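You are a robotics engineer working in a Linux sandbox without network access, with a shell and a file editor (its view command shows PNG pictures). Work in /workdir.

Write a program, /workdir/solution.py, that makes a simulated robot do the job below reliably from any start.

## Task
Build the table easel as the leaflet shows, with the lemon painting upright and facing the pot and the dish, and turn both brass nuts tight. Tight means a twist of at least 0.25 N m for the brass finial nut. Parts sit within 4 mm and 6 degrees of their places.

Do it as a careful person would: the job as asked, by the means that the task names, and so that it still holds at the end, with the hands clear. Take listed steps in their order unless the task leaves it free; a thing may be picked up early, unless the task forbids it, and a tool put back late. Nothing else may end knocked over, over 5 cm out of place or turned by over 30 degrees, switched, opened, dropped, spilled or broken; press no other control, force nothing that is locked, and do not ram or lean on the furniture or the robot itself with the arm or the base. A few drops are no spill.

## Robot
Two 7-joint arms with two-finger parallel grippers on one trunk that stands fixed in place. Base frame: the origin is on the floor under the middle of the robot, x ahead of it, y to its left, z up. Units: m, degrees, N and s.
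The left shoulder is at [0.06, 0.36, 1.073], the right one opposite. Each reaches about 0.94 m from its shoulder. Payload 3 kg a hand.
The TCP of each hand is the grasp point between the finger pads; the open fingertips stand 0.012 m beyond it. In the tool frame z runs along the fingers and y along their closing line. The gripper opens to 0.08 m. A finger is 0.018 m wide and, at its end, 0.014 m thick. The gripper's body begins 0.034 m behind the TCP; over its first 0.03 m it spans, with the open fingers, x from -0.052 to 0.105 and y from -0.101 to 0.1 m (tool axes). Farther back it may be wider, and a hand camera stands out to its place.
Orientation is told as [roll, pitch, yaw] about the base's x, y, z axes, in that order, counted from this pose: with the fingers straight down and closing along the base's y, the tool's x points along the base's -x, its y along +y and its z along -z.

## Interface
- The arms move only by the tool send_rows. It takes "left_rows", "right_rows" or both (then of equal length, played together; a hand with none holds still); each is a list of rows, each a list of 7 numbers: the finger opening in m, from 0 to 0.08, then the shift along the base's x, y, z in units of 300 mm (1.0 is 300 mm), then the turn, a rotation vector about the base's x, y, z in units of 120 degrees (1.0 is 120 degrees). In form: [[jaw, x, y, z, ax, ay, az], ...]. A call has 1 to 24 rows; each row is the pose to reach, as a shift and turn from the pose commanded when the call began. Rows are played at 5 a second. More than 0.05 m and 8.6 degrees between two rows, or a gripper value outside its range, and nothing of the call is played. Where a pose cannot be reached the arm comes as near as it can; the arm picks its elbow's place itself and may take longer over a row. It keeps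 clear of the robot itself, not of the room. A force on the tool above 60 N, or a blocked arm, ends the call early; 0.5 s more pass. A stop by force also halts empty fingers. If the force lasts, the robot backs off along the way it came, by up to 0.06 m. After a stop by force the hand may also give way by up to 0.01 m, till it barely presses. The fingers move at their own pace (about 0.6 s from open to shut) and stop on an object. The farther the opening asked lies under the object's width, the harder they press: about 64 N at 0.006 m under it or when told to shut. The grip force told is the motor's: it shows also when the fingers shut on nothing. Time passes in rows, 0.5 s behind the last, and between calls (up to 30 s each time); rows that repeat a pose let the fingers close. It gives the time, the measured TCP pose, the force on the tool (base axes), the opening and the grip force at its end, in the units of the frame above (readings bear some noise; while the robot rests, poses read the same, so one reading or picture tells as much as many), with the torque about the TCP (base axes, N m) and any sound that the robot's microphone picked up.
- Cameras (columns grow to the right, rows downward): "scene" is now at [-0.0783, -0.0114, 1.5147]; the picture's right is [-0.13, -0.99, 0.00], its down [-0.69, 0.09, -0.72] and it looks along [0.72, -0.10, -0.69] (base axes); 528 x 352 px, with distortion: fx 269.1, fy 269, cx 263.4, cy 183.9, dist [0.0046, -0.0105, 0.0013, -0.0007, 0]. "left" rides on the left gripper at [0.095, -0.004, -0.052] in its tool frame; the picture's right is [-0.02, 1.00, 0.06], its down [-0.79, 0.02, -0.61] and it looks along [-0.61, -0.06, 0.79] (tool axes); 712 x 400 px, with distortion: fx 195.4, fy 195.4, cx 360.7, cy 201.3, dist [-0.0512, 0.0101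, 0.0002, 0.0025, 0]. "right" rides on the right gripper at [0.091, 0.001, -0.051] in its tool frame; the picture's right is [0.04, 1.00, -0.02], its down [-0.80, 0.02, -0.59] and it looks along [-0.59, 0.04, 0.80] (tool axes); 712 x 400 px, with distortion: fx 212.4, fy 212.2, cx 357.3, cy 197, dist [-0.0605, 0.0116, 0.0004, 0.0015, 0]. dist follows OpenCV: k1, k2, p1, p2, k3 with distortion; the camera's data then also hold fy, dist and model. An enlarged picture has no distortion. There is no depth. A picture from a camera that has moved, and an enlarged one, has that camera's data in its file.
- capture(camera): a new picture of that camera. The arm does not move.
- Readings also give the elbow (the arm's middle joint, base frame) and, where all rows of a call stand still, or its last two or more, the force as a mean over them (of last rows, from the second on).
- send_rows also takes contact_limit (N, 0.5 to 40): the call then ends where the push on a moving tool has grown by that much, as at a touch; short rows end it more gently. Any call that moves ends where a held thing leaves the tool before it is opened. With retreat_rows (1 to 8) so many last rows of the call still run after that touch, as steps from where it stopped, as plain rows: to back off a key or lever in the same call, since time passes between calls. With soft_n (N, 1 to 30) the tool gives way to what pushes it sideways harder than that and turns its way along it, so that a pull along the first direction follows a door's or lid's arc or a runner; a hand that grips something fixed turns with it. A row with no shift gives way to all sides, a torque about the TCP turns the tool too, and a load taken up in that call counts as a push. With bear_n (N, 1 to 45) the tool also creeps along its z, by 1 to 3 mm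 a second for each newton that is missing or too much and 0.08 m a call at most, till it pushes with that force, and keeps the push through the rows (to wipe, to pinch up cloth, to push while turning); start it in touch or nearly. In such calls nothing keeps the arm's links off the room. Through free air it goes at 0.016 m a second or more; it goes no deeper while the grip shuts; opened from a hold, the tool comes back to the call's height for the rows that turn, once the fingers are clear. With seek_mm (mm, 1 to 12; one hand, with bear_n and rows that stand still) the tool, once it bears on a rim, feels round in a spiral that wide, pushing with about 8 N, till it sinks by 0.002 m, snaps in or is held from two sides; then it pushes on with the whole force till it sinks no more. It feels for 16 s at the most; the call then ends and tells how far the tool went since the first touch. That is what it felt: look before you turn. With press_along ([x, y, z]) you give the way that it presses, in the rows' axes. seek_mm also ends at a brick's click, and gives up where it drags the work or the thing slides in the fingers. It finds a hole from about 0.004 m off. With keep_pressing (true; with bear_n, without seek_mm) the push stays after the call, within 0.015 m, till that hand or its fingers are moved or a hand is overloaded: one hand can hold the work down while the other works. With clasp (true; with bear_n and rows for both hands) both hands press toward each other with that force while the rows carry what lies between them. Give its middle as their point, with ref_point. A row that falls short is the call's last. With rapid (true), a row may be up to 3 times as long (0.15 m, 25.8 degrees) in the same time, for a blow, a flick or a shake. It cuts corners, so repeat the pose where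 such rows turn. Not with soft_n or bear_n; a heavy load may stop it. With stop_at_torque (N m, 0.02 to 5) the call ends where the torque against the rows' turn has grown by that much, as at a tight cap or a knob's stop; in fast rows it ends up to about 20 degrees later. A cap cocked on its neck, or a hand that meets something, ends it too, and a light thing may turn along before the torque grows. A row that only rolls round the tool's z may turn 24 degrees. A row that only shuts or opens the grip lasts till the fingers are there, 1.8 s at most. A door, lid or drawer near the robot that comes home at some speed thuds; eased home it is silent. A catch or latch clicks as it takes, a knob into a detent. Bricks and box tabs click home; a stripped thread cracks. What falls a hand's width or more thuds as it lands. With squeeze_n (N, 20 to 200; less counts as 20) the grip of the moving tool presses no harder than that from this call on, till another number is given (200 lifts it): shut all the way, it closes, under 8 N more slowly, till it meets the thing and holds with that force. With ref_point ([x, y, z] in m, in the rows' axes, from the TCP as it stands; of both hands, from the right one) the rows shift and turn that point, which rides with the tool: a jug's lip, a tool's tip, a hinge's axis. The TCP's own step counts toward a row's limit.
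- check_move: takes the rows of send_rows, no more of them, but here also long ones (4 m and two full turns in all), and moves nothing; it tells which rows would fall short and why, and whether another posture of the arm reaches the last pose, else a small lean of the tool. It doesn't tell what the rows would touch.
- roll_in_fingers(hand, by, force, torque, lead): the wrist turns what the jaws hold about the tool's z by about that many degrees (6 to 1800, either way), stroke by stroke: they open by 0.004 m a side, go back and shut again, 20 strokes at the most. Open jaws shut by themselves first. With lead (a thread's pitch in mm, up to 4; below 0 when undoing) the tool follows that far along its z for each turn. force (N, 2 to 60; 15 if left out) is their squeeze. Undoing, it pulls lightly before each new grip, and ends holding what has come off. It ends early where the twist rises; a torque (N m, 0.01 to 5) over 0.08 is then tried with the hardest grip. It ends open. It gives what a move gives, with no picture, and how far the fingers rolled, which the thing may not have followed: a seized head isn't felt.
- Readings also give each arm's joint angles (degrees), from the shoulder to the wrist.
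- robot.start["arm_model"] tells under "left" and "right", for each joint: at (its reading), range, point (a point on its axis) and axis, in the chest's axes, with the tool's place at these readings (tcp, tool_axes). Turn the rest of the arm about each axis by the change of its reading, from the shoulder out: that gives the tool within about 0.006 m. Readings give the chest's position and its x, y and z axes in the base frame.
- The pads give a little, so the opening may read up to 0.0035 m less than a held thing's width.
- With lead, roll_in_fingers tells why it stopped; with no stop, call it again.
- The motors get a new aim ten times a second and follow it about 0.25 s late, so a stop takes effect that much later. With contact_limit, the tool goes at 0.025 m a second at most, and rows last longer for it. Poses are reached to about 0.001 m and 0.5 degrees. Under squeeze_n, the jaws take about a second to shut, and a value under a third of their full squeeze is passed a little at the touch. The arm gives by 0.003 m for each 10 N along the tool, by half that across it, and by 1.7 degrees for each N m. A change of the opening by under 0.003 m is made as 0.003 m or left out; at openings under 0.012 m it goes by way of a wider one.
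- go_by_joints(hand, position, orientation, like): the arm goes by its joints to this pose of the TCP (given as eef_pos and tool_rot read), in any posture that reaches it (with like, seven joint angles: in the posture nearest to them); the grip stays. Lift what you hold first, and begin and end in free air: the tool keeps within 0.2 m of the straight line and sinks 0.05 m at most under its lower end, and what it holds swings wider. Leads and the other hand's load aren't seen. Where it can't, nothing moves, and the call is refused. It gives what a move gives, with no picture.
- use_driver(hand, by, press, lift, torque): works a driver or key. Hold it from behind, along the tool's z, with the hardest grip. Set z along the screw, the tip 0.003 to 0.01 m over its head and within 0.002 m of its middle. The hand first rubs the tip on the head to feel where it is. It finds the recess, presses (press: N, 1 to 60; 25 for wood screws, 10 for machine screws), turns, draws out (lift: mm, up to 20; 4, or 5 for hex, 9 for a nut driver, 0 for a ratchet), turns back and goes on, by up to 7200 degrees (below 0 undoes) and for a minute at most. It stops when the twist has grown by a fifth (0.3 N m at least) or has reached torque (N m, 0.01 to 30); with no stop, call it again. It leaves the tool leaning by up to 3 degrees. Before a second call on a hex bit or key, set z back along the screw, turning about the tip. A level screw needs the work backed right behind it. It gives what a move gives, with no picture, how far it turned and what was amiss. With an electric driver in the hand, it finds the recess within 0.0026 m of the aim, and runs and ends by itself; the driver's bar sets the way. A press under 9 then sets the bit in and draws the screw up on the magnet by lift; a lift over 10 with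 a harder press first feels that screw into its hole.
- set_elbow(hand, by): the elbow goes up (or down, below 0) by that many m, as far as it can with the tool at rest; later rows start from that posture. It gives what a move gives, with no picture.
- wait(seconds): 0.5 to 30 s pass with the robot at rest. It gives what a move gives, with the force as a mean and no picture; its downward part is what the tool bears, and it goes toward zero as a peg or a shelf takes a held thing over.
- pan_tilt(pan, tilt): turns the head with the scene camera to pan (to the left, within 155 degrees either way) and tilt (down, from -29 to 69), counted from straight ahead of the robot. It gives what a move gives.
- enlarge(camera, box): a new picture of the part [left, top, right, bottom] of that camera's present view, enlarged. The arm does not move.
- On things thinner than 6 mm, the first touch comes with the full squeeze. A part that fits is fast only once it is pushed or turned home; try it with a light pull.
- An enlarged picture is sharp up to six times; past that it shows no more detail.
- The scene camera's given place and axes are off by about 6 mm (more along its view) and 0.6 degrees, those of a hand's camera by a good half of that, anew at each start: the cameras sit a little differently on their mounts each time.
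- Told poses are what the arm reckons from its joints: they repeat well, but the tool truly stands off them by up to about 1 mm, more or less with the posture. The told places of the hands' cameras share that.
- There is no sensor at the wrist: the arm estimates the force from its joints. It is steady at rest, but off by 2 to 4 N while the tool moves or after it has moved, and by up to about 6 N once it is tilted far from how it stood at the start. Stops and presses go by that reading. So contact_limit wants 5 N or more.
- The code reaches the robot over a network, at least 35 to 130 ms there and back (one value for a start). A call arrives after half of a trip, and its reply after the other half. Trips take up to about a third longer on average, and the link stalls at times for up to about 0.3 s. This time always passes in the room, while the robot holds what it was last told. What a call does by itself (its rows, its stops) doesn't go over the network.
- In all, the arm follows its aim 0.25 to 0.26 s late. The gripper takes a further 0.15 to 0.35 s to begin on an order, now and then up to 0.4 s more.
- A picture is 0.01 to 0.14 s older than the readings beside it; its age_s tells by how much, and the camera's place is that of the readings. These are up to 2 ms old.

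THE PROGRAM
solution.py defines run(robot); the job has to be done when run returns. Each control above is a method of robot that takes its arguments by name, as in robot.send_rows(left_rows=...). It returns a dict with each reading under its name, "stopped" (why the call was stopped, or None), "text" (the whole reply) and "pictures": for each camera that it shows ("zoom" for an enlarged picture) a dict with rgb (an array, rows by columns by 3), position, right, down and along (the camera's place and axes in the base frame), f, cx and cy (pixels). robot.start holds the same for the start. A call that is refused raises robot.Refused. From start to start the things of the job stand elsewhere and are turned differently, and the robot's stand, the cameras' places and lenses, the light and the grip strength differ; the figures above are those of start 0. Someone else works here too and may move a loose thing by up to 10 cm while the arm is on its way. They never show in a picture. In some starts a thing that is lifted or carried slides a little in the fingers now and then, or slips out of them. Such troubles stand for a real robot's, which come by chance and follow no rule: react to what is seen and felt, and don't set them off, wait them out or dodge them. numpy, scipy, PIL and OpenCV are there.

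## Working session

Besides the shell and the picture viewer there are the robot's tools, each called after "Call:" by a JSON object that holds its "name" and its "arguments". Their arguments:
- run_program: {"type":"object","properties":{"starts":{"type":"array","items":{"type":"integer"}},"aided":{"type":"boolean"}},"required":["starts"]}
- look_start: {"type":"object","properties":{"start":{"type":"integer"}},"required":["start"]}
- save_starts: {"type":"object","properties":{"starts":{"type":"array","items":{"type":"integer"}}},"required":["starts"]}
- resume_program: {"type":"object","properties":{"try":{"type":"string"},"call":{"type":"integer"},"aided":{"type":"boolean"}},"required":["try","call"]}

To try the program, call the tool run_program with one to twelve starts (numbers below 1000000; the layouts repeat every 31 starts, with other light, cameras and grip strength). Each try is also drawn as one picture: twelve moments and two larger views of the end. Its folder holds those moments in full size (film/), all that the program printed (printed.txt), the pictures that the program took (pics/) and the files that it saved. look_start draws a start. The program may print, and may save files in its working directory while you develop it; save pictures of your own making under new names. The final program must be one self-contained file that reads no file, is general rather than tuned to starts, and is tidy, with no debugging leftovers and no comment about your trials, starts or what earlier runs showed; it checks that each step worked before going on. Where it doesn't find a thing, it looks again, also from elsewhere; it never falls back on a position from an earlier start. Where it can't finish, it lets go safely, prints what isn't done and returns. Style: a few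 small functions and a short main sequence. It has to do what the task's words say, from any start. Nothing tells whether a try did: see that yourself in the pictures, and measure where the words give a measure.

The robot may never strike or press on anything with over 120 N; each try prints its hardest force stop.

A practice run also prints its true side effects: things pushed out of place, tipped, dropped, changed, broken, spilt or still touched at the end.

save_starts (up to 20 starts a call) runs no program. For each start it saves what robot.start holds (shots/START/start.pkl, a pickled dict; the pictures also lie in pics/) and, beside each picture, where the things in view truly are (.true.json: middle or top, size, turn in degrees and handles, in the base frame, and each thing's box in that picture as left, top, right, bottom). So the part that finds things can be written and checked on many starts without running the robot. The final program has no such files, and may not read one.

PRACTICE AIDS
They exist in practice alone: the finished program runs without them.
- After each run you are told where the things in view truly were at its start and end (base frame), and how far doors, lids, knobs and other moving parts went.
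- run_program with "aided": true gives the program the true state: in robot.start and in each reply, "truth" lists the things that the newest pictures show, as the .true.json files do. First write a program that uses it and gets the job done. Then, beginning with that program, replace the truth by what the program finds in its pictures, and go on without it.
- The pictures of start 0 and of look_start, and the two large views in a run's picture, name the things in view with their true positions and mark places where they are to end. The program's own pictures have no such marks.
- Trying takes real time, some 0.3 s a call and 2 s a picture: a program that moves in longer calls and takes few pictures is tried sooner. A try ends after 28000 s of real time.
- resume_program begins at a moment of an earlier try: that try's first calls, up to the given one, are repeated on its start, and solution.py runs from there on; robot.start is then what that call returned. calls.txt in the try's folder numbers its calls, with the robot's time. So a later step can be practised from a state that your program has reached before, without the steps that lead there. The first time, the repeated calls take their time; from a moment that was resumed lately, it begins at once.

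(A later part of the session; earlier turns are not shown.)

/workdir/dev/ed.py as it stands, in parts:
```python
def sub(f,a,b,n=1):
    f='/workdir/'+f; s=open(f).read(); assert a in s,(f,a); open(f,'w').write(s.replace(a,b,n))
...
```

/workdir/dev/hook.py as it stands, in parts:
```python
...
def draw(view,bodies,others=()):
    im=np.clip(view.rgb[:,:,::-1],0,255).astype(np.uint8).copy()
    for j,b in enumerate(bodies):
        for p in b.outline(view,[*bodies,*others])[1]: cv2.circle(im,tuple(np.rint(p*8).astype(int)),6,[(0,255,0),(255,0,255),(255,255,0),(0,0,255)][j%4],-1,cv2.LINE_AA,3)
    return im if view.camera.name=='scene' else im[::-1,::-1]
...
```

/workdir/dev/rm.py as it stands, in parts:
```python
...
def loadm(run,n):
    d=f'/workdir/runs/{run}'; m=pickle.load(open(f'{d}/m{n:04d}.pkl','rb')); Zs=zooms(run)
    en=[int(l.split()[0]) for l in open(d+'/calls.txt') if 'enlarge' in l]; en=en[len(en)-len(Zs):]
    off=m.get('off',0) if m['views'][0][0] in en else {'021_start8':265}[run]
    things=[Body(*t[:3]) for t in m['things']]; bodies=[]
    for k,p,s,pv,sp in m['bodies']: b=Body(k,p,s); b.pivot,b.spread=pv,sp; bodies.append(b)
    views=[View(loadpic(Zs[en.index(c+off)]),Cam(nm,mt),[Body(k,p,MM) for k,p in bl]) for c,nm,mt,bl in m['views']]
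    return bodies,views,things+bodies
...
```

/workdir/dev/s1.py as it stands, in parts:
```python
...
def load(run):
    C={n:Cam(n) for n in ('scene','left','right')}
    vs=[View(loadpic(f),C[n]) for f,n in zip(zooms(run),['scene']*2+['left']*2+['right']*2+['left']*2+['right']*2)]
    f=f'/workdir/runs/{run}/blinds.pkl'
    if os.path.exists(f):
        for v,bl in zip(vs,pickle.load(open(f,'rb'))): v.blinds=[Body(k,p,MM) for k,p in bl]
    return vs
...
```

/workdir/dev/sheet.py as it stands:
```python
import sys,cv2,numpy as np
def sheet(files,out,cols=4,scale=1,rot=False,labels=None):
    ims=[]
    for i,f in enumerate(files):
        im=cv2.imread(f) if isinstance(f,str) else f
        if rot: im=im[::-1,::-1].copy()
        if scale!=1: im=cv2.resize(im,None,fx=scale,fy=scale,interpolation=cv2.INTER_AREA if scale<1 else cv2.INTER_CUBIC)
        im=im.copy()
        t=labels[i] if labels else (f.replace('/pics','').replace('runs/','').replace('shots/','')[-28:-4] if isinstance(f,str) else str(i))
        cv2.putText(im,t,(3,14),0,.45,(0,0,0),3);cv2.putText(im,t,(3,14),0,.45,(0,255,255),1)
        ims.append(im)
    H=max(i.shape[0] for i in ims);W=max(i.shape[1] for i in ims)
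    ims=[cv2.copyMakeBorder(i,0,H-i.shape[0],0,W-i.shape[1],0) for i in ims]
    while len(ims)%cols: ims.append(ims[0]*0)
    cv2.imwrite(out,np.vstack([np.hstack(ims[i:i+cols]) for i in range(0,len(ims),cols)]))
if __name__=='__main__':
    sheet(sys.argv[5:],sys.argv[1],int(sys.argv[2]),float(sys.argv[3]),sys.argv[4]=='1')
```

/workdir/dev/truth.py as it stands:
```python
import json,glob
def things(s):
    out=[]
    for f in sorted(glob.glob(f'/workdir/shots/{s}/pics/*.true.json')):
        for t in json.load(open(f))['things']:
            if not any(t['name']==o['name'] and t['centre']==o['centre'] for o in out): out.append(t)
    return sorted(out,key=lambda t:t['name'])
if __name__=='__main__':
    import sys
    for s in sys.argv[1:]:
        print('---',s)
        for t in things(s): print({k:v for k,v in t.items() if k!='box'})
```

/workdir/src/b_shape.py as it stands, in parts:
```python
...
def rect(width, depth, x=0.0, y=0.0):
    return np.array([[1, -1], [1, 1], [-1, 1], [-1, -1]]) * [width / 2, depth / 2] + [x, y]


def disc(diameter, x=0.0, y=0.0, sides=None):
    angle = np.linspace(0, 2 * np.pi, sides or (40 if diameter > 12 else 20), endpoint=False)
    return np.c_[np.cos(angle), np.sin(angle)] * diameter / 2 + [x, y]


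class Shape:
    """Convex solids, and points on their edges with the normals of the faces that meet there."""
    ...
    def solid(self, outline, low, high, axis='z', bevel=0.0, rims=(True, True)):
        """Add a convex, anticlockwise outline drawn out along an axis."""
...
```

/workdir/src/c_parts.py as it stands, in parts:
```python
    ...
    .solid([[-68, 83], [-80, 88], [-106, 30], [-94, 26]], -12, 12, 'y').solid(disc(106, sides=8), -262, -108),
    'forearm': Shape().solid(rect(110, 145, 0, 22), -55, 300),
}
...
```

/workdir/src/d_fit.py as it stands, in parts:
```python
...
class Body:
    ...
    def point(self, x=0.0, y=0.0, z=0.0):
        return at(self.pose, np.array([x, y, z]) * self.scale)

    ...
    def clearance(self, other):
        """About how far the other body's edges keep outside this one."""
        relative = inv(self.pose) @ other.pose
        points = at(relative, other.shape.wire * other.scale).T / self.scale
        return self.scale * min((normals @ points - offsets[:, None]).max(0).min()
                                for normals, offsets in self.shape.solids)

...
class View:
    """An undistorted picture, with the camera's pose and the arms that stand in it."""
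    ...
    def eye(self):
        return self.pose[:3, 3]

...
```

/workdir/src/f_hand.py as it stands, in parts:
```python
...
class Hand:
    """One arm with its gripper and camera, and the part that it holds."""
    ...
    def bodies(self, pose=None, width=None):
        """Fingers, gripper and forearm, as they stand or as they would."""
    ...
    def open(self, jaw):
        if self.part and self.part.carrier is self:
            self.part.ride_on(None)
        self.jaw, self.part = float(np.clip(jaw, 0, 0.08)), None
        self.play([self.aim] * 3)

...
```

```bash
cd /workdir/runs; for s in 4 9; do echo "--- $s"; sed -n '/== 8/,$p' 025_start$s/log.txt | tail -n 16| cut -c1-220; done; grep -h "advance\|leant" 025_start{8,4,9}/log.txt | cut -c1-160
```

```text
--- 4
 264   474   line [-0.  -0.2  0.1]
 265   476    > send_rows stopped in row 7 (right hand): the force on the tool changed by as much as was asked; the commanded pose now lies on the row's line, as far along as the tool got
 265   476   feel right True short [12.8 -3.2  1.5] F [-2.2, 0.5, 0.3]
 265   476  advance peg from [-0.  -2.9 -0.8  0.3  0.1  0.1] to 11 got -1.7
 269   477   meas | peg [ 1.  -0.1 -0.6 -0.3 -0.4 -0.3] a0,95T[ 1.9 -0.   2.1]t0 | upr [-1.1  0.1  1.2 -0.1 -0.2  0.7] a69,88T[-0.5  0.5  1.8]t1
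 274   484   line [-0.3  0.6 -0.4] [ 0.3 -0.8  0.1] [-0.5  0.9  0. ] [-0.2 -0.5  0.1] [-0.  -0.4 -0. ]
 275   486   feel right False short [ 1.4 -0.6 -0.9] F [-7.6, 0.8, 0.3]
 276   487   feel right False short [ 1.9 -0.8 -0.8] F [-7.2, 0.2, -0.3]
 277   488  advance peg from [-0.  -2.8 -0.4  0.2  0.  -0. ] to 11 got 10.5
 283   500   feel right False short [ 4.5 -2.9 -0.1] F [-12.1, 2.6, -1.8]
 284   501   feel right True short [ 8.7 -6.  -0.4] F [-22.2, 4.8, -2.0]
 284   501  advance peg from [ 0.9  3.5 -0.1  0.3  0.2 -0.2] to 29.5 got 24.5
 285   503 !! TROUBLE right hand: the arm fell short ['fit', 'push_home', 'move', 'follow']
 285   503  free_hands
 285   503 !! TROUBLE the right hand has no clear way ['run', 'attempt', 'free_hands', 'travel']
 285   503 END real 661 cpu 24
--- 9
 198   368   meas | peg [ 0.2 -0.7  1.  -0.2 -0.3 -0.2] a96,55T[ 1.9 -0.7  1.7]t0
 202   370   meas | peg [ 0.7 -0.4 -0.1 -0.3 -0.3 -0.1] a85,56T[ 2.7 -0.8  1.2]t1 | upr [ 0.3  0.3  0.9  0.3 -0.4  1.5] a96,87T[0.4 0.5 1. ]t0
 204   381   feel right False short [-0.6 -0.2  0.5] F [1.4, 0.8, -0.7]
 205   383  grip right upright 15.6/15.7 [ -0.4   0.4 185.5] [168.2   2.4  10.1  -0. ] 53.8
 208   384   meas | peg [ 0.2  0.1  0.5 -0.  -0.1  0. ] a82,0T[ 2.8 -1.7  0.8]t1 | upr [-0.7 -2.4  0.2 -0.9 -0.1 -1.7] a92,78T[-0.3 -0.2  1.3]t1
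 210   388   line [-0.7  0.2 -0. ] [ 0.1 -0.1 -0. ]
 211   390   feel left False short [ 2.7  0.5 -0.1] F [-6.2, 2.6, 2.5]
 212   391   feel left False short [ 3.1  0.1 -0.2] F [-7.0, 1.6, 3.3]
 213   392  advance peg from [ 0.1 -1.7 -0.1  0.2 -0.  -0. ] to 11 got 10.6
 219   404   feel left False short [5.2 0.2 1. ] F [-12.0, 4.0, 1.3]
 220   405   feel left True short [8.9 0.4 2.3] F [-22.0, 6.1, 2.1]
 220   405  advance peg from [ 1.   2.6 -0.6 -0.2 -0.3 -0.1] to 29.5 got 25.8
 221   407 !! TROUBLE left hand: the arm fell short ['fit', 'push_home', 'move', 'follow']
 221   407  free_hands
 224   416 !! TROUBLE the right hand has no clear way ['attempt', 'free_hands', 'set_down', 'travel']
 224   416 END real 496 cpu 24
  76   145  advance upright from [-0.7  0.9  2.8  0.1  0.1  0.1] to 26 got 20.7
 105   188  advance upright from [-0.  -0.1  2.8  0.1  0.1  0. ] to 26 got 20.2
 132   231  advance brace from [ 0.1  0.1  2.1 -0.  -0.  -0. ] to 15 got 9.1
 157   276  advance brace from [ 0.  -0.2  2.1 -0.2 -0.1  0.1] to 15 got 0.1
 161   281  advance brace from [0.2 0.7 2.4 0.1 0.3 0.1] to 15 got 9.1
 209   373  advance peg from [ 0.5 -2.2  0.3 -0.  -0.  -0.1] to 11 got 3.0
 216   382  advance peg from [ 0.  -2.9 -0.1  0.1 -0.2  0.1] to 11 got 3.3
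 223   391  advance peg from [ 0.1 -2.1 -0.6  0.4  0.1 -0.2] to 11 got 3.5
 233   402  advance peg from [ 0.5 -3.2  0.3  0.2 -0.2  0.2] to 11 got 2.8
 237   407  advance peg from [ 0.4 -2.4  0.   0.1 -0.2  0.1] to 11 got 1.0
 245   416  advance peg from [-0.4 -2.2  0.2  0.1  0.2  0.4] to 11 got 11.9
 252   428  advance peg from [-0.2  5.1  1.1  0.6 -0.  -0.1] to 29.5 got 25.5
  90   176  advance upright from [ 0.8  0.3  2.2 -0.  -0.1 -0.2] to 26 got 17.9
  93   183  advance upright from [ 0.   0.7  2.  -0.  -0.1 -0.2] to 26 got 18.0
  99   193  advance upright from [ 0.2 -0.5  2.5  0.1 -0.3  0. ] to 26 got 18.0
 111   206  advance upright from [-0.7  0.   2.4  0.   0.3 -0. ] to 26 got 20.0
 143   253  advance upright from [ 0.5 -0.3  2.6 -0.1 -0.1  0.1] to 26 got 19.2
 174   304  advance brace from [ 0.5  0.6  2.  -0.4 -0.1 -0.2] to 15 got 8.3
 203   356  advance brace from [-0.8  0.5  2.  -0.   0.1 -0. ] to 15 got 0.4
 208   364  advance brace from [0.2 0.6 2.1 0.1 0.2 0.2] to 15 got 9.0
 257   465  advance peg from [ 0.3 -2.8 -0.4  0.  -0.   0.1] to 11 got -1.9
 262   471  advance peg from [ 0.2 -2.2  0.8 -0.1 -0.2 -0. ] to 11 got 0.4
 265   476  advance peg from [-0.  -2.9 -0.8  0.3  0.1  0.1] to 11 got -1.7
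 277   488  advance peg from [-0.  -2.8 -0.4  0.2  0.  -0. ] to 11 got 10.5
 284   501  advance peg from [ 0.9  3.5 -0.1  0.3  0.2 -0.2] to 29.5 got 24.5
  75   147  advance upright from [-0.2 -0.   2.7 -0.1 -0.1 -0.3] to 26 got 20.0
 107   194  advance upright from [-0.9 -1.3  2.4 -0.4  0.2  0. ] to 26 got 19.7
 135   241  advance brace from [-0.1 -0.3  2.7 -0.3  0.1 -0.2] to 15 got 8.8
 165   295  advance brace from [ 0.7  0.   2.8  0.4 -0.2  0.1] to 15 got 9.1
 213   392  advance peg from [ 0.1 -1.7 -0.1  0.2 -0.  -0. ] to 11 got 10.6
 220   405  advance peg from [ 1.   2.6 -0.6 -0.2 -0.3 -0.1] to 29.5 got 25.8
```

```bash
cd /workdir/runs; grep -v "feel\|  line\|   >" 025_start16/log.txt | cut -c1-230 | head -70
```

```text
   4     1 == 1 survey real 3 cpu 0
  23    45  scale 0.9389646824972554 level 0.7304000182770405 [] basT[ 1.  -1.   0.6]t0 tab lea rac sta paiT[ 0.8 -0.7  0.3]t0 ledT[ 0.3 -0.5 -0.1]t0 claT[1.2 0.3 0.1]t0 raiT[ 1.1 -0.1  0.6]t0 uprT[ 1.1 -0.6 -0.7]t0 uprT[ 1.5 -1.3
  23    45 == 2 slide_base real 62 cpu 15
  26    50  put_aside dish
  28    55   meas | dis [1.1 1.1 0.  0.  0.  2. ] a97T[ 2.   0.2 -0.2]t0
  31    63  grip right dish 47.8/48.8 [-0.7  0.2 19.7] [27.8 -0.1  0.2  0. ] 30.9
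  35    69   meas | dis [ 0.6  0.1  0.7 -0.2 -0.8  0.1] a80,55T[ 2.7 -0.3  1.1]t0
  39    76  put_aside peg
  41    81   meas | peg [-0.1  1.   0.   0.   0.   0.1] a98T[0.5 0.3 0.5]t0
  44    89  grip right peg 17.5/18.8 [  0.2 -15.5   9.8] [130.   -0.2   0.4   0. ] 30.9
  48    96   meas | peg [-0.1 -0.4  0.1 -0.1  0.3  0.2] a94,87T[ 1.8 -0.4  0.4]t1
  55   111   meas | bas [0.  0.8 0.  0.  0.  0. ] a99T[ 1.4 -0.3  0.6]t0
  58   120  grip left base 15.4/16.0 [ -4.8 -59.4   8.7] [-25.1  -1.8  -4.8   0. ] 30.8
  69   136  review took 7 new [] missing []
  69   136 == 3 fit upright -1 real 154 cpu 16
  75   136  review took 6 new [] missing []
  77   142   meas | upr [ 0.4  3.3  0.   0.3 -0.4  0.1] a96T[ 0.8  2.2 -0.7]t0
  80   150  grip right upright 14.9/15.0 [  0.2  -0.7 185.9] [81.1  0.5  0.  -0. ] 30.5
  85   160   meas | upr [-3.8 -1.6  1.2 -0.4  0.8  0.1] a79,84T[ 1.8 -0.1  1.2]t1
  91   162   meas | upr [ 0.7  0.   0.3  0.1 -0.2  0.3] a94,97,98,94T[1.3 0.3 1.3]t1 | bas [ 0.3  0.1 -0.1  0.  -0.   0. ] a100,0,100,100T[ 0.6 -0.1  0.6]t0
  97   172  advance upright from [-0.5  0.3  2.8  0.1  0.  -0.1] to 26 got 20.1
 103   175   meas | upr [ 0.3 -0.4  1.8 -0.2  0.   0.4] a87,100,95,98T[ 1.  -0.1  1.8]t0 | bas [ 0.3 -0.2 -0.  -0.   0.  -0. ] a100,0,100,100T[ 0.9 -0.4  0.6]t0
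 103   175  DONE ('upright', -1) [-75.  25. -21.   0.  -0.  -0.]
 103   175 == 4 fit upright 1 real 209 cpu 18
 111   183  review took 8 new [] missing []
 113   187   meas | upr [-0.4 -0.2 -0.  -0.  -0.1 -1.5] a98T[ 1.  -1.5 -0.1]t0
 116   196  grip right upright 14.9/15.0 [ -0.    0.1 186.5] [-11.7  -0.3   0.1   0. ] 31.3
 121   206   meas | upr [ 0.7 -0.7  1.4 -0.2 -0.  -0. ] a89,83T[1.7 0.  1.8]t0
 127   207   meas | upr [-0.2 -0.1 -0.4  0.  -0.   0.1] a100,89,100,97T[ 1.5 -0.4  1. ]t0 | bas [ 0.9  0.5 -0.2  0.  -0.   0. ] a100,0,94,99T[1.4 0.4 0.4]t0
 133   217  advance upright from [0.7 0.6 2.4 0.3 0.  0.2] to 26 got 20.0
 139   220   meas | upr [ 0.2  0.   0.5 -0.1 -0.   0.5] a96,93,97,100T[1.6 0.4 0.3]t0 | bas [ 0.2  0.1 -0.2  0.  -0.   0. ] a98,0,94,100T[1.5 0.4 0.2]t0
 139   220  DONE ('upright', 1) [ 75.  25. -21.   0.  -0.   0.]
 139   220 == 5 fit brace -1 real 270 cpu 19
 143   228  put_aside brace
 146   236   meas | bra [-3.2  0.8  0.   0.   0.  -0.8] a89T[-1.2 -0.3  0.2]t0
 149   245  grip right brace 11.3/11.3 [ 0.1 12.8 17.6] [170.6   0.9   4.8  -0. ] 31.2
 153   253   meas | bra [-0.6 -2.1 -6.3  5.7 -3.4 -0.8] a53,65T[-0.9 -2.7  4.3]t1
 159   262   meas | bra [2.1 4.3 0.  0.  0.  1.4] a73T[4.6 6.3 5.6]t0
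 162   271  grip right brace 10.6/11.3 [ 0.2 12.8 17. ] [ 61.4  21.9 -11.8   0. ] 31.2
 168   286   meas | bra [-0.  -1.2 -3.8 -0.7 -0.3  0.6] a42,63T[-3.2  4.5  1.7]t1
 172   288   meas | bra [ 0.6  0.3 -0.1  0.1  0.1 -0.1] a40,54T[-3.2  4.6  2.4]t0 | bas [-1.5  0.3  1.3 -0.   0.  -0.2] a98,90T[-0.4 -0.3  1.4]t0
 177   294  advance brace from [ 0.  -0.1  2.1  0.3 -0.2 -0. ] to 15 got -0.7
 180   298  advance brace from [ 0.3  0.5  2.6 -0.1  0.2  0. ] to 15 got -0.9
 186   305  advance brace from [-0.2 -0.4  2.3 -0.   0.2  0. ] to 15 got -0.8
 190   307   meas | bra [-0.1 -0.1  0.2 -0.1 -0.  -0. ] a47,54T[-2.8  4.5  3. ]t0 | bas [ 0.1  0.2  0.1  0.  -0.   0.1] a96,88T[-0.3 -0.1  1.6]t0
 194   313  advance brace from [ 0.   0.2  1.8  0.1  0.2 -0.1] to 15 got -1.1
 199   318  advance brace from [ 0.4 -0.1  2.2 -0.3 -0.3 -0.1] to 15 got -0.9
 205   326  advance brace from [-0.5  0.2  2.9 -0.  -0.  -0.1] to 15 got -0.9
 209   327   meas | bra [ 0.   0.1  0.1 -0.4 -0.1 -0. ] a43,49T[-3.3  5.2  2.2]t0 | bas [-0.  0. -0.  0. -0.  0.] a97,91T[-0.3 -0.1  1.5]t0
 213   333  advance brace from [ 0.4  0.6  2.5 -0.1  0.2 -0.2] to 15 got -1.0
 220   342  advance brace from [-0.6 -1.1  3.3 -0.3  0.2 -0. ] to 15 got -0.9
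 224   346  advance brace from [ 0.5 -0.5  1.9 -0.1  0.3 -0.1] to 15 got -0.8
 228   348   meas | bra [ 3.9 -5.1 -0.6 -0.6 -0.3 -0.3] a83,84T[ 0.2 -0.3  1.8]t1 | bas [-0.  -0.4 -0.1 -0.   0.  -0. ] a98,91T[-0.3 -0.4  1.4]t0
 230   352  advance brace from [-0.4  0.7  2.1 -0.1  0.1  0.1] to 15 got -0.0
 232   354 !! TROUBLE the brace does not go in ['run', 'attempt', 'fit', 'set_in']
 232   354  free_hands
 238   366   meas | bra [-0.1 -0.1  0.  -1.3 -0.3  0.9] a77,77T[-0.2 -0.4  1.6]t0
 247   384   meas | bra [ 0.1  0.7  0.   0.  -0.  -0.7] a93T[ 0.2 -0.   1.3]t0
 250   393  grip right brace 10.6/11.3 [-0.5 12.5 17.4] [129.1  19.6  16.3  -0. ] 30.7
 255   405   meas | bra [ 1.4 -0.5  0.7 -1.4 -0.2  0.4] a91,70T[ 1.  -0.4  2.3]t0
 259   406   meas | bra [-0.6 -0.5 -0.4 -0.1  0.5  0. ] a89,67T[ 0.3 -0.8  1.9]t1 | bas [-0.7  0.3  0.  -0.   0.  -0.1] a99,94T[-0.3 -0.3  1.4]t0
 262   412  advance brace from [-0.1 -0.   2.4 -0.  -0.2  0.1] to 15 got 9.0
 266   415   meas | bra [ 0.   0.5  0.2  0.7 -0.2 -0.4] a85,91T[ 0.4 -0.   1.9]t0 | bas [-0.5  0.2 -0.2  0.  -0.   0.2] a86,91T[-0.8 -0.1  1.2]t0
 266   415  DONE ('brace', -1) [-75.   60.9   0.    0.   -0.   -0. ]
 266   415 == 6 fit brace 1 real 500 cpu 23
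 270   426  put_aside brace
 273   434   meas | bra [-2.   0.8  0.   0.   0.  -1.1] a100T[ 0.1 -0.6  0.6]t0
 276   442  grip right brace 11.3/11.3 [ 0.5 13.3 17. ] [170.    0.9   4.8  -0. ] 31.4
 281   453   meas | bra [ 0.2  0.4  0.9 -0.3  0.2 -0. ] a94,70T[1.8 0.5 1.6]t0
 287   463   meas | bra [-8.1 -5.2  0.  -0.   0.   3.7] a46T[-54.  -30.9  11. ]t90
```

```bash
cd /workdir/runs; sed -n '/== 5/,/ 168 /p;/== 6/,$p' 025_start16/log.txt | grep -v "  line\|advance\|stopped in row" | cut -c1-210 | head -34; cd 025_start16; python ../../dev/sheet.py /tmp/s.jpg 1 0.8 0 m0153.jpg m0168.jpg m0281.jpg
```

```text
 139   220 == 5 fit brace -1 real 270 cpu 19
 143   228  put_aside brace
 146   236   meas | bra [-3.2  0.8  0.   0.   0.  -0.8] a89T[-1.2 -0.3  0.2]t0
 148   243   feel right False short [ 0.2  0.  -0.2] F [-0.9, 0.9, 0.1]
 149   245  grip right brace 11.3/11.3 [ 0.1 12.8 17.6] [170.6   0.9   4.8  -0. ] 31.2
 153   253   meas | bra [-0.6 -2.1 -6.3  5.7 -3.4 -0.8] a53,65T[-0.9 -2.7  4.3]t1
 155   256   feel right True short [  0.5   0.  -17.6] F [0.2, -0.6, 0.7]
 159   262   meas | bra [2.1 4.3 0.  0.  0.  1.4] a73T[4.6 6.3 5.6]t0
 161   269   feel right False short [ 0.1 -0.2  0.4] F [-2.4, 0.3, 0.1]
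 162   271  grip right brace 10.6/11.3 [ 0.2 12.8 17. ] [ 61.4  21.9 -11.8   0. ] 31.2
 168   286   meas | bra [-0.  -1.2 -3.8 -0.7 -0.3  0.6] a42,63T[-3.2  4.5  1.7]t1
 266   415 == 6 fit brace 1 real 500 cpu 23
 270   426  put_aside brace
 273   434   meas | bra [-2.   0.8  0.   0.   0.  -1.1] a100T[ 0.1 -0.6  0.6]t0
 275   441   feel right False short [-0.2  0.5  0.3] F [0.1, 1.8, 0.2]
 276   442  grip right brace 11.3/11.3 [ 0.5 13.3 17. ] [170.    0.9   4.8  -0. ] 31.4
 281   453   meas | bra [ 0.2  0.4  0.9 -0.3  0.2 -0. ] a94,70T[1.8 0.5 1.6]t0
 282   454    > send_rows the right forearm leant on something, up to 8 N
 283   456   feel right True short [ -9.   -0.4 -24.8] F [-0.2, -0.5, 1.2]
 284   458    > send_rows the right forearm leant on something, up to 7 N | hardest press of base, trunk or arm so far: 69 N
 285   460    > send_rows hardest press of base, trunk or arm so far: 69 N
 286   463    > send_rows hardest press of base, trunk or arm so far: 69 N
 287   463   meas | bra [-8.1 -5.2  0.  -0.   0.   3.7] a46T[-54.  -30.9  11. ]t90
 288   465    > send_rows hardest press of base, trunk or arm so far: 69 N
 289   470    > send_rows hardest press of base, trunk or arm so far: 69 N
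 289   470   feel right False short [-0.3 -0.4  0.1] F [-1.1, 1.1, 0.5]
 290   472    > send_rows hardest press of base, trunk or arm so far: 69 N
 290   472 !! TROUBLE the fingers missed the brace ['fetch', 'lift', 'take', 'shut_on']
 290   472  grip right brace 0.0/11.3 [ 0.3 12.6 17.2] [ 33.3  13.9 -22.2   0. ] 23.7
 290   472  free_hands
 291   473    > send_rows hardest press of base, trunk or arm so far: 69 N
 292   475    > send_rows hardest press of base, trunk or arm so far: 69 N
 293   479    > send_rows hardest press of base, trunk or arm so far: 69 N
 300   484    > send_rows hardest press of base, trunk or arm so far: 69 N
```

View /tmp/s.jpg

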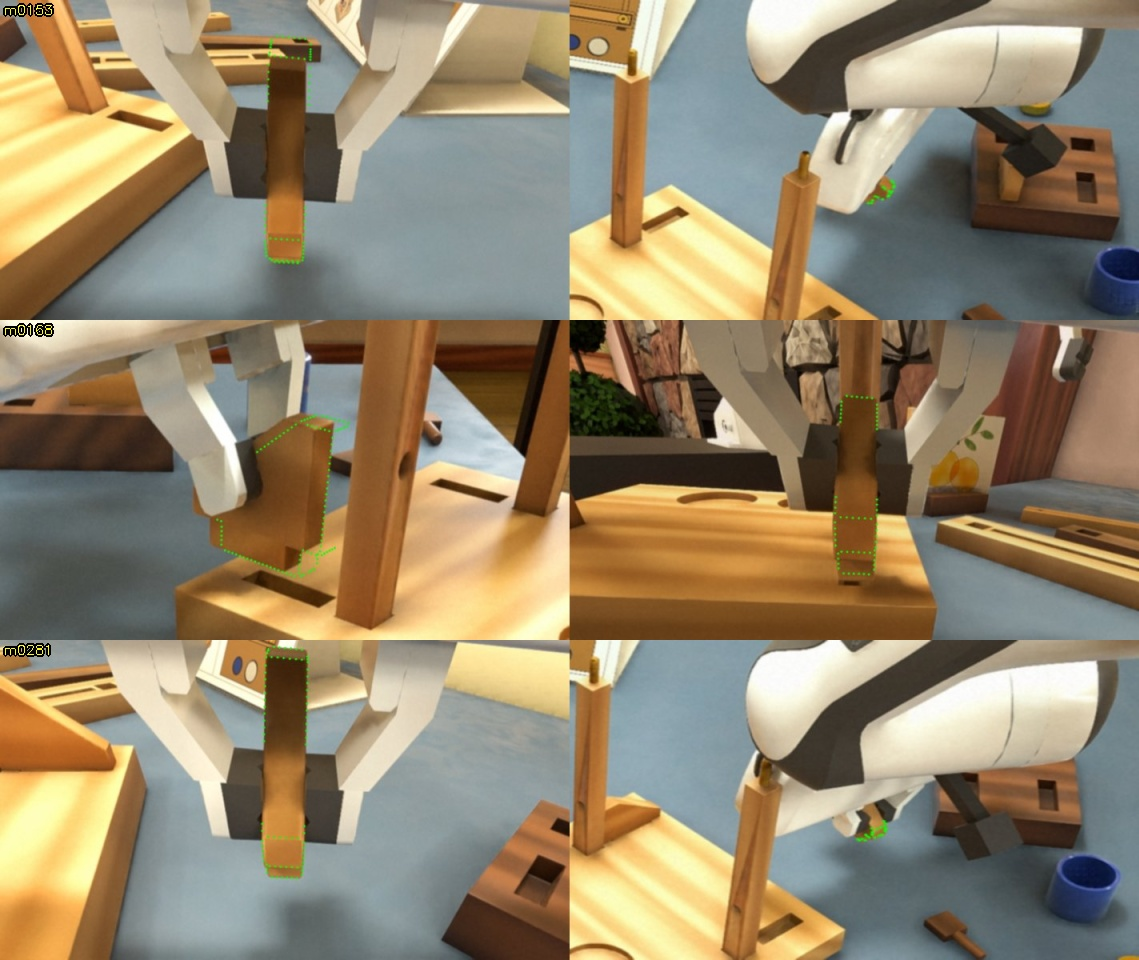

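```bash
cd /workdir/dev; cat rm.py r1.py lib.py; cat dry.py; cat ../runs/025_start16/calls.txt | sed -n 276,286p | cut -c1-200
```

```text
# offline replay of measurements
from lib import *
class Cam:
    def __init__(s,n,m): s.name=n; s.mount=m
def loadm(run,n):
    d=f'/workdir/runs/{run}'; m=pickle.load(open(f'{d}/m{n:04d}.pkl','rb')); Zs=zooms(run)
    en=[int(l.split()[0]) for l in open(d+'/calls.txt') if 'enlarge' in l]; en=en[len(en)-len(Zs):]
    off=m.get('off',0) if m['views'][0][0] in en else {'021_start8':265}[run]
    things=[Body(*t[:3]) for t in m['things']]; bodies=[]
    for k,p,s,pv,sp in m['bodies']: b=Body(k,p,s); b.pivot,b.spread=pv,sp; bodies.append(b)
    views=[View(loadpic(Zs[en.index(c+off)]),Cam(nm,mt),[Body(k,p,MM) for k,p in bl]) for c,nm,mt,bl in m['views']]
    return bodies,views,things+bodies
def crop(v,bodies,things,p,k=3,w=712,h=400):
    im=draw(v,bodies,things,k); im=im if v.camera.name=='scene' else im[::-1,::-1]
    im=cv2.getRectSubPix(np.ascontiguousarray(im),(w,h),tuple(v.project(p)*k)); return im if v.camera.name=='scene' else im[::-1,::-1].copy()
if __name__=='__main__':
    ims=[]
    for n in sys.argv[2:]:
        b,vs,t=loadm(sys.argv[1],int(n))
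        for x in b: search(x,vs,t)
        refine(b,vs,t)
        ims+=[crop(v,b,t,b[0].point(0,0,8),2.5) for v in vs[::len(vs)//2]]
    sheet(ims,'/tmp/s.jpg',2)
from rm import *
import lib
SEQ=[[72,77,82,87,92,97,104,109,114,119],[146,151,156,161],[187,190,193,196,199,202],[228,231,235,238,241,244]]
def old(b,vs,t):
    for x in b: search(x,vs,t)
    refine(b,vs,t)
def seq(b,vs,t):
    b=b[::-1]
    for i,x in enumerate(b): search(x,vs,t); refine(b[:i+1],vs,t)
def seq2(b,vs,t):
    b=b[::-1]
    for i,x in enumerate(b): search(x,vs,t); refine(b[:i+1],vs,t,radii=(6,4,3,2) if i==0 else (3,3,2,2))
f=globals()[sys.argv[1]]; rng=np.random.default_rng(0)
for S in SEQ:
    Q=[];A=[]
    for n in S*2:
        b,vs,t=loadm('014_start8',n); H=vs[-1].told
        if not Q: f(b,vs,t); off=inv(H)@b[0].pose; B0=b[1].pose; b,vs,t=loadm('014_start8',n)
        nom=H@off; b[0].pose=moved(nom,b[0].spread@rng.normal(size=6)*.3,b[0].pivot); b[1].pose=moved(B0,b[1].spread@rng.normal(size=6)*.5)
        f(b,vs,t); Q.append(step_to(inv(B0)@nom,inv(b[1].pose)@b[0].pose)*[1e3,1e3,1e3,1,1,1]); A.append([agreement(x,vs,t) for x in b])
    Q=np.array(Q); print(sys.argv[1],b[0].kind,'std',Q.std(0),'agree',np.mean(A,0))
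import glob,json,sys,os,pickle,time
sys.path.insert(0,'/workdir/dev')
from sheet import sheet
from truth import things
for f in sorted(glob.glob('/workdir/src/[a-z]_*.py')): exec(compile(open(f).read(),f,'exec'))
np.set_printoptions(precision=2,suppress=True,linewidth=170)
def loadpic(f):
    p=json.load(open(f[:-4]+'.json')); p['rgb']=cv2.imread(f)[:,:,::-1]; return p
def zooms(run): return sorted(glob.glob(f'/workdir/runs/{run}/pics/*zoom.png'),key=lambda f:int(os.path.basename(f).split('_')[0]))
def draw(view,bodies,others=(),k=1):
    im=np.clip(view.rgb[:,:,::-1],0,255).astype(np.uint8).copy()
    if k!=1: im=cv2.resize(im,None,fx=k,fy=k,interpolation=cv2.INTER_CUBIC)
    for j,b in enumerate(bodies):
        _,px,n,_=b.outline(view,[*bodies,*others])
        for p in px: cv2.circle(im,tuple(np.rint(((p+.5)*k-.5)*8).astype(int)),9,[(0,255,0),(255,0,255),(255,255,0),(0,0,255)][j%4],-1,cv2.LINE_AA,3)
    return im if view.camera.name=='scene' else im[::-1,::-1].copy()
def TT(s):
    T={}
    for t in things(s%31): T.setdefault(t['name'],[]).append(t)
    return T
import lib
from lib import *
from s1 import NAME
class R0:
    def __init__(s,st): s.start=st
    def capture(s,camera): return s.start
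    def pan_tilt(s,**k): pass
OUT=[]; ROWS=[0]
def play(h,poses,**k):
    p0=h.aim
    for p in poses:
        assert apart(p0,p,50,8.6)<1,(step_to(p0,p)); p0=p
        w,t=h.wrist(p)
        if np.linalg.norm(w-h.shoulder)>.715 or abs(t)>164: OUT.append('!reach'); break
    ROWS[0]+=len(poses)+3; h.pose=h.aim=poses[-1]
    if not h.part: h.width=h.jaw
Hand.play=play
lib.sight=lambda *a:None
def feel(h,goal,newtons=7):
    if h.part:
        low=h.part.copy(goal@inv(h.grip)).corners()[:,2].min()-B.level
        if low<0: h.play(between(h.aim,shift(0,0,-low)@goal,2,2)); return True
    h.play(between(h.aim,goal,2,2)); return False
Hand.feel=feel
def shut_on(h,part,width):
    h.jaw=0;h.width=width;h.part=part;part.ride_on(h); g=h.grip
    OUT.append(f"{h.name[0].upper()}{part.kind[:2]}{tilt_of(g@DOWN):.0f}")
Hand.shut_on=shut_on
Bench.look=lambda *a:None
lib.measure=lambda *a:None
def review(b):
    for h in b.hands: h.jaw=.08; b.travel(h,h.home)
lib.review=review
lib.screw_tight=lambda b,h,j:lib.let_go(b,h)
def world(s):
    T=TT(s); sc=T['easel base'][0]['size'][0]/210; z=T['easel base'][0]['centre'][2]-13*sc; B=[Body('table',shift(.5,-.48,z),MM)]
    for k,n in NAME.items():
        for t in T.get(n,[]):
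            b=Body(k,upright_at(t['centre'],t['yaw']),sc); b.pose=b.frame(*-b.shape.middle); b.pose[2,3]=z+sc*{'base':26,'upright':5,'brace':30,'peg':4,'painting':4}.get(k,0); B.append(b)
    U=[b for b in B if b.kind=='upright']; d=U[0].point()-U[1].point(); d*=-np.sign(d[1]); p=(U[0].point()+U[1].point())/2; p[2]=z
    B.append(Body('rack',upright_at(p,np.degrees(np.arctan2(d[1],d[0])))@shift(0,-33*sc),sc))
    B.append(Body('stand',[b for b in B if b.kind=='painting'][0].frame(0,0,-4),sc))
    B[0].pose[1,3]=min(-.33,min(b.point()[1] for b in B[1:])-.075); B[0].pose[0,3]=min(.55,min(b.point()[0] for b in B[1:])-.045)
    B.append(Body('leaflet',B[0].frame(430,600)@turn(-Z*90),MM))
    return B,sc,z
def survey(b):
    global B; B=b; b.things,b.scale,b.level=world(S)
lib.survey=survey
po=lib.post_observer
def post(b,h,j,d):
    po(b,h,j,d); o=b.other(h)
    if apart(o.aim,o.home,1,1)<1: OUT.append('(noobs)')
lib.post_observer=post
rt=lib.route
def why(hand,pose,obst,arm):
    bs=hand.bodies(pose,max(hand.width,hand.jaw))+([hand.part.copy(pose@inv(hand.grip))] if hand.part else [])
    return coordinates(hand,pose).round(2),float(hand.strain(pose)),[(a.kind,o.kind) for a in bs for o in [*obst,*arm] if a.nears(o,0)]
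def travel(b,hand,goal,tr=Bench.travel):
    try: tr(b,hand,goal)
    except Trouble: OUT.append(str([why(hand,p,b.besides(hand.part),b.other(hand).bodies()) for p in (hand.aim,shift(0,0,.025)@hand.aim,goal,shift(0,0,.05)@goal,shift(0,0,.1)@goal)])); raise
Bench.travel=travel
def attempt(b,step,*a):
    try:
        if step is not survey: review(b)
        step(b,*a)
        if step is lib.slide_base: p=b.the('base').pose; OUT.append(f'[{p[0,3]:.2f} {p[1,3]:.2f} {yaw_of(p):.0f}]')
    except Trouble as e: OUT.append(f'FAIL {step.__name__} {a if step is fit else ""} {e}'); raise StopIteration
lib.attempt=attempt
st=pickle.load(open(f'/workdir/shots/0/start.pkl','rb'))
if __name__=='__main__':
  for S in map(int,sys.argv[1:]):
    OUT.clear(); ROWS[0]=0; t0=time.time()
    try: lib.run(R0(st))
    except StopIteration: pass
    print(S,f'{time.time()-t0:.0f}s {ROWS[0]/5:.0f}',*OUT,flush=True)
276 442.5 s send_rows
277 445.3 s send_rows
278 450.9 s send_rows
279 452.9 s send_rows
280 452.9 s enlarge
281 453.0 s enlarge
282 454.0 s send_rows
283 456.4 s send_rows
284 457.9 s send_rows
285 459.7 s send_rows
286 463.3 s send_rows
```

```bash
cd /workdir/dev; cat > a1.py <<'E'
from rm import *
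def arms(run):
    f=open(f'/workdir/runs/{run}/arm.pkl','rb'); A={}
    while True:
        try: n,o=pickle.load(f); A[n]=o
        except EOFError: return A
if __name__=='__main__':
    b,vs,t=loadm('025_start16',281); v=vs[1]
    arm=v.blinds[4:]; v.blinds=[]
    up=[x for x in t if x.kind=='upright']
    im=draw(v,[arm[2],arm[3],*up],[],2)
    cv2.imwrite('/tmp/s.jpg',im)
    A=arms('025_start16')
    for n in (279,282,283): print({k:v for k,v in A[n].items() if k.startswith('right')})
    print([[min(a.clearance(u),u.clearance(a)) for a in arm] for u in up],[u.point(0,0,217) for u in up])
    st=pickle.load(open('/workdir/shots/0/start.pkl','rb')); print(st['arm_model']['right'])
E
python a1.py
```

```text
{'right_eef_pos': [0.6895, -0.2059, 0.7956], 'right_tool_rot': [-0.2, -5.0, 29.9], 'right_ft_force': [-0.7, 0.3, -0.5], 'right_torque': [-0.13, -0.06, -0.18], 'right_width': 0.0113, 'right_grasp_force': 31.1, 'right_joint angles': [14.7, 38.6, -1.0, 107.7, 3.8, 28.9, -19.2], 'right_elbow': [0.313, -0.2952, 1.2681], "right joints allow a turn about the tool's z of": [170.0, -220.0]}
{'right_eef_pos': [0.689, -0.2059, 0.7679], 'right_tool_rot': [-0.2, -5.0, 29.8], 'right_ft_force': [-1.5, 0.5, -0.8], 'right_torque': [-0.28, -0.2, -0.13], 'right_width': 0.0113, 'right_grasp_force': 31.0, 'right_joint angles': [14.5, 42.1, -0.8, 106.7, 3.9, 26.4, -19.3], 'right_elbow': [0.3249, -0.2933, 1.2521], "right joints allow a turn about the tool's z of": [170.0, -230.0]}
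{'right_eef_pos': [0.6977, -0.206, 0.7676], 'right_tool_rot': [-0.5, -6.5, 29.6], 'right_ft_force': [-0.2, -0.5, 1.2], 'right_torque': [-0.15, -0.04, -0.1], 'right_width': 0.0113, 'right_grasp_force': 31.1, 'right_joint angles': [14.2, 42.9, -0.6, 105.7, 4.0, 25.0, -19.3], 'right_elbow': [0.327, -0.2931, 1.2479], "right joints allow a turn about the tool's z of": [170.0, -230.0]}
[[np.float64(0.0963256634118494), np.float64(0.13005534175497277), np.float64(0.05814677170507047), np.float64(0.088644871967191)], [np.float64(0.08673697774904174), np.float64(0.11408523586515196), np.float64(0.013355919232039654), np.float64(0.010634577005823107)]] [array([ 0.69, -0.03,  0.94]), array([ 0.59, -0.12,  0.94])]
{'at': [0.9, -22.63, 2.74, 152.07, 1.33, 50.44, 2.56], 'range': [[-164.0, 164.0], [-99.0, 99.0], [-164.0, 164.0], [6.0, 174.0], [-164.0, 164.0], [-33.0, 179.0], [-209.0, 119.0]], 'point': [[0.06, -0.36, 0.0], [0.06, -0.36, 0.0], [-0.0616, -0.3619, 0.2917], [0.0144, -0.3568, 0.3234], [0.3629, -0.3392, 0.143], [0.3629, -0.3392, 0.143], [0.451, -0.3353, 0.0362]], 'axis': [[0.0, 0.0, 1.0], [-0.0157, 0.9999, 0.0], [-0.3847, -0.006, 0.923], [-0.0598, 0.998, -0.0184], [0.7713, 0.0345, -0.6356], [-0.0451, 0.999, -0.0005], [0.0018, -0.0005, -1.0]], 'slides': [False, False, False, False, False, False, False], 'tcp': [0.4512, -0.3353, -0.0638], 'tool_axes': [[-1.0, -0.0005, -0.0018], [-0.0005, 1.0, -0.0005], [0.0018, -0.0005, -1.0]]}
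```

View /tmp/s.jpg

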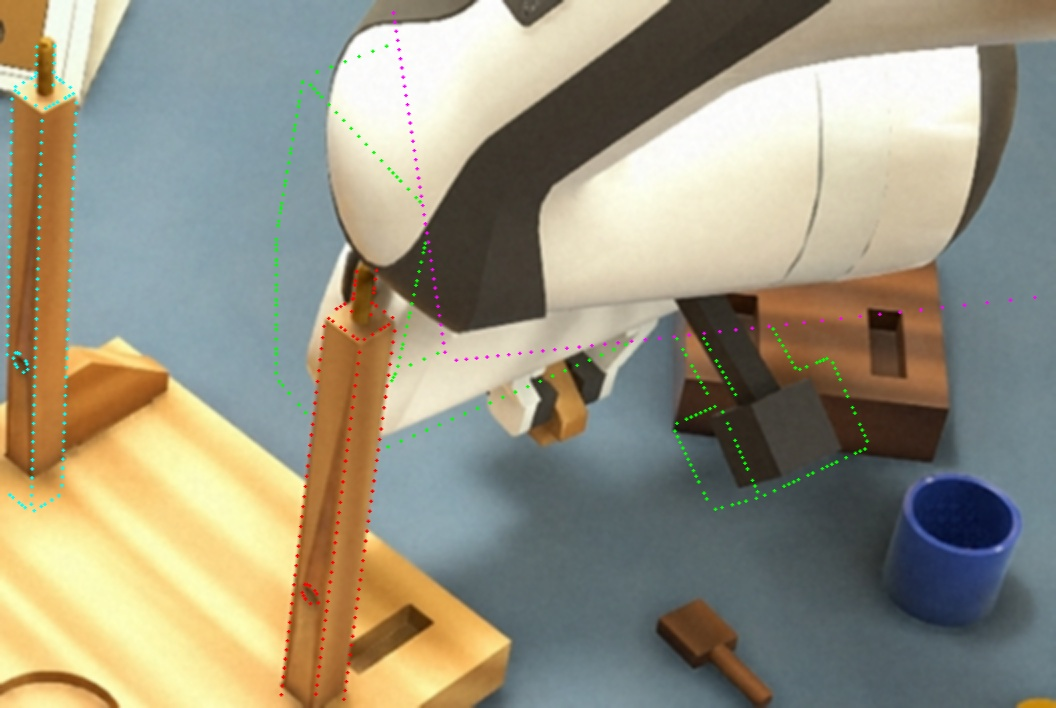

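```bash
cd /workdir/dev; cat ed.py; python - <<'E'
from ed import *
sub('c_parts',"""    'forearm': Shape().solid(rect(110, 145, 0, 22), -55, 300),""","""    'forearm': Shape().solid(disc(106, sides=8), -60, 130, 'y').solid([[-58, 0], [130, 0], [90, 300], [-58, 300]], -52, 52, 'x'),""")
E
cat > a2.py <<'E'
from a1 import *
ims=[]
for run in ('025_start16','025_start8','025_start4','025_start9'):
  for f in sorted(glob.glob(f'/workdir/runs/{run}/m*.pkl')):
    m=pickle.load(open(f,'rb'))
    if m['views'][-1][1]=='scene':
        b,vs,t=loadm(run,int(f[-8:-4])); v=vs[1]; arm=v.blinds; v.blinds=[]
        ims.append(draw(v,[arm[2],arm[3],arm[6],arm[7]],[],1.2)); print(f,vs[0].camera.name)
st=pickle.load(open('/workdir/shots/0/start.pkl','rb'))
class R0:
    start=st
    def capture(s,camera): return st
H=[Hand(R0(),n) for n in('left','right')]
v=View(st['pictures']['scene'],Cam('scene',np.eye(4)))
ims=[draw(v,[*H[0].bodies()[2:],*H[1].bodies()[2:]],[],1.2),ims[0],ims[2],ims[4]]
sheet(ims,'/tmp/s.jpg',2)
E
python a2.py | wc -l
```

```text
def sub(f,a,b,n=1):
    f='/workdir/'+f; s=open(f).read(); assert a in s,(f,a); open(f,'w').write(s.replace(a,b,n))
def cut(f,a,b,new):
    f='/workdir/'+f; s=open(f).read(); i=s.index(a); j=s.index(b,i+1) if b else len(s); open(f,'w').write(s[:i]+new+s[j:])
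11Traceback (most recent call last):
  File "<stdin>", line 2, in <module>
  File "/workdir/dev/ed.py", line 2, in sub
    f='/workdir/'+f; s=open(f).read(); assert a in s,(f,a); open(f,'w').write(s.replace(a,b,n))
                       ~~~~^^^
FileNotFoundError: [Errno 2] No such file or directory: '/workdir/c_parts'
```

View /tmp/s.jpg

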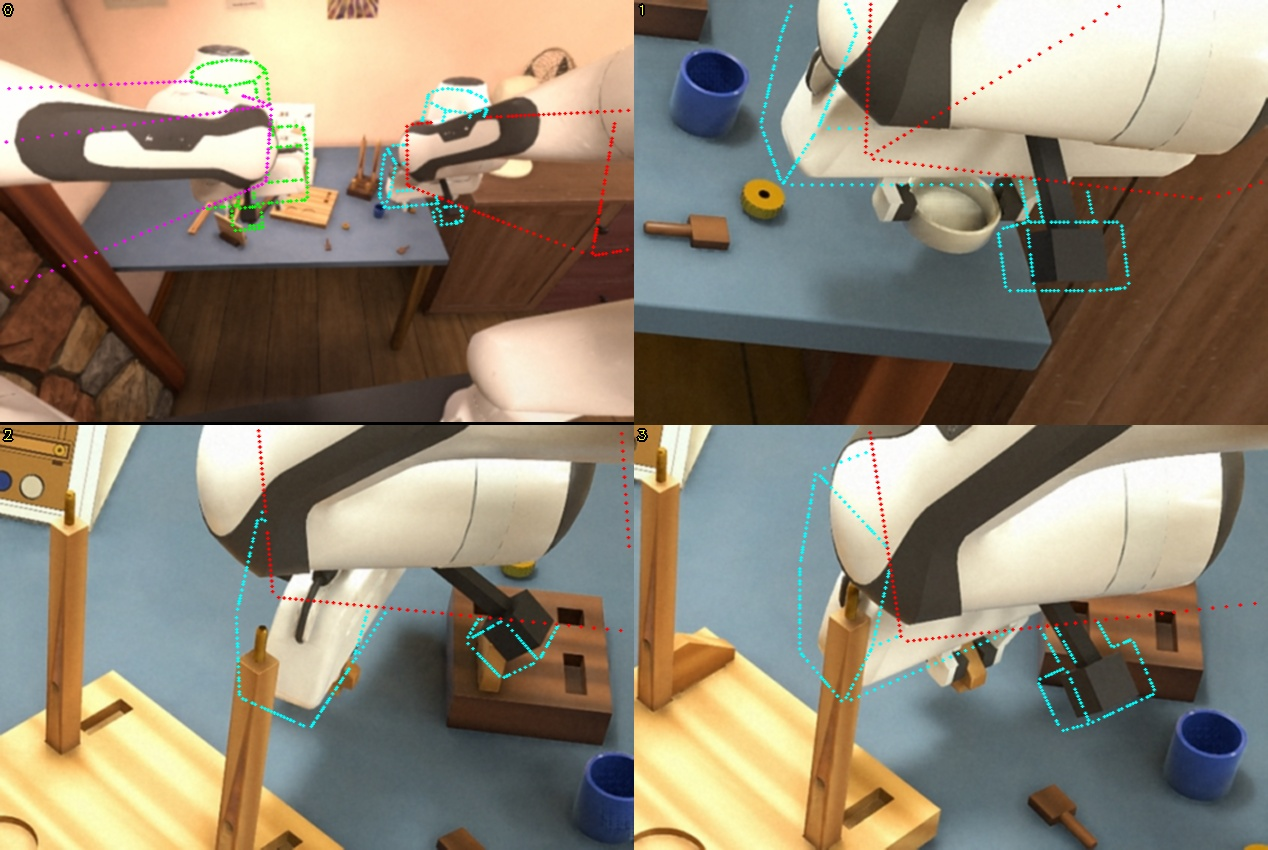

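```bash
cd /workdir/dev; cat > ed.py <<'E'
import glob
def P(f): return '/workdir/'+f if '/' in f else glob.glob(f'/workdir/src/{f}_*.py')[0]
def sub(f,a,b,n=1):
    f=P(f); s=open(f).read(); assert a in s,(f,a); open(f,'w').write(s.replace(a,b,n))
def cut(f,a,b,new):
    f=P(f); s=open(f).read(); i=s.index(a); j=s.index(b,i+1) if b else len(s); open(f,'w').write(s[:i]+new+s[j:])
E
python - <<'E'
from ed import *
sub('c',"""    'forearm': Shape().solid(rect(110, 145, 0, 22), -55, 300),""","""    'forearm': Shape().solid(disc(106, sides=8), -60, 130, 'y').solid([[-58, 0], [130, 0], [90, 300], [-58, 300]], -52, 52, 'x'),""")
E
python a2.py >/dev/null; python -c "
import cv2; im=cv2.imread('/tmp/s.jpg'); cv2.imwrite('/tmp/s.jpg',cv2.resize(im,None,fx=.75,fy=.75,interpolation=3))"
```

```text
(no output)
```

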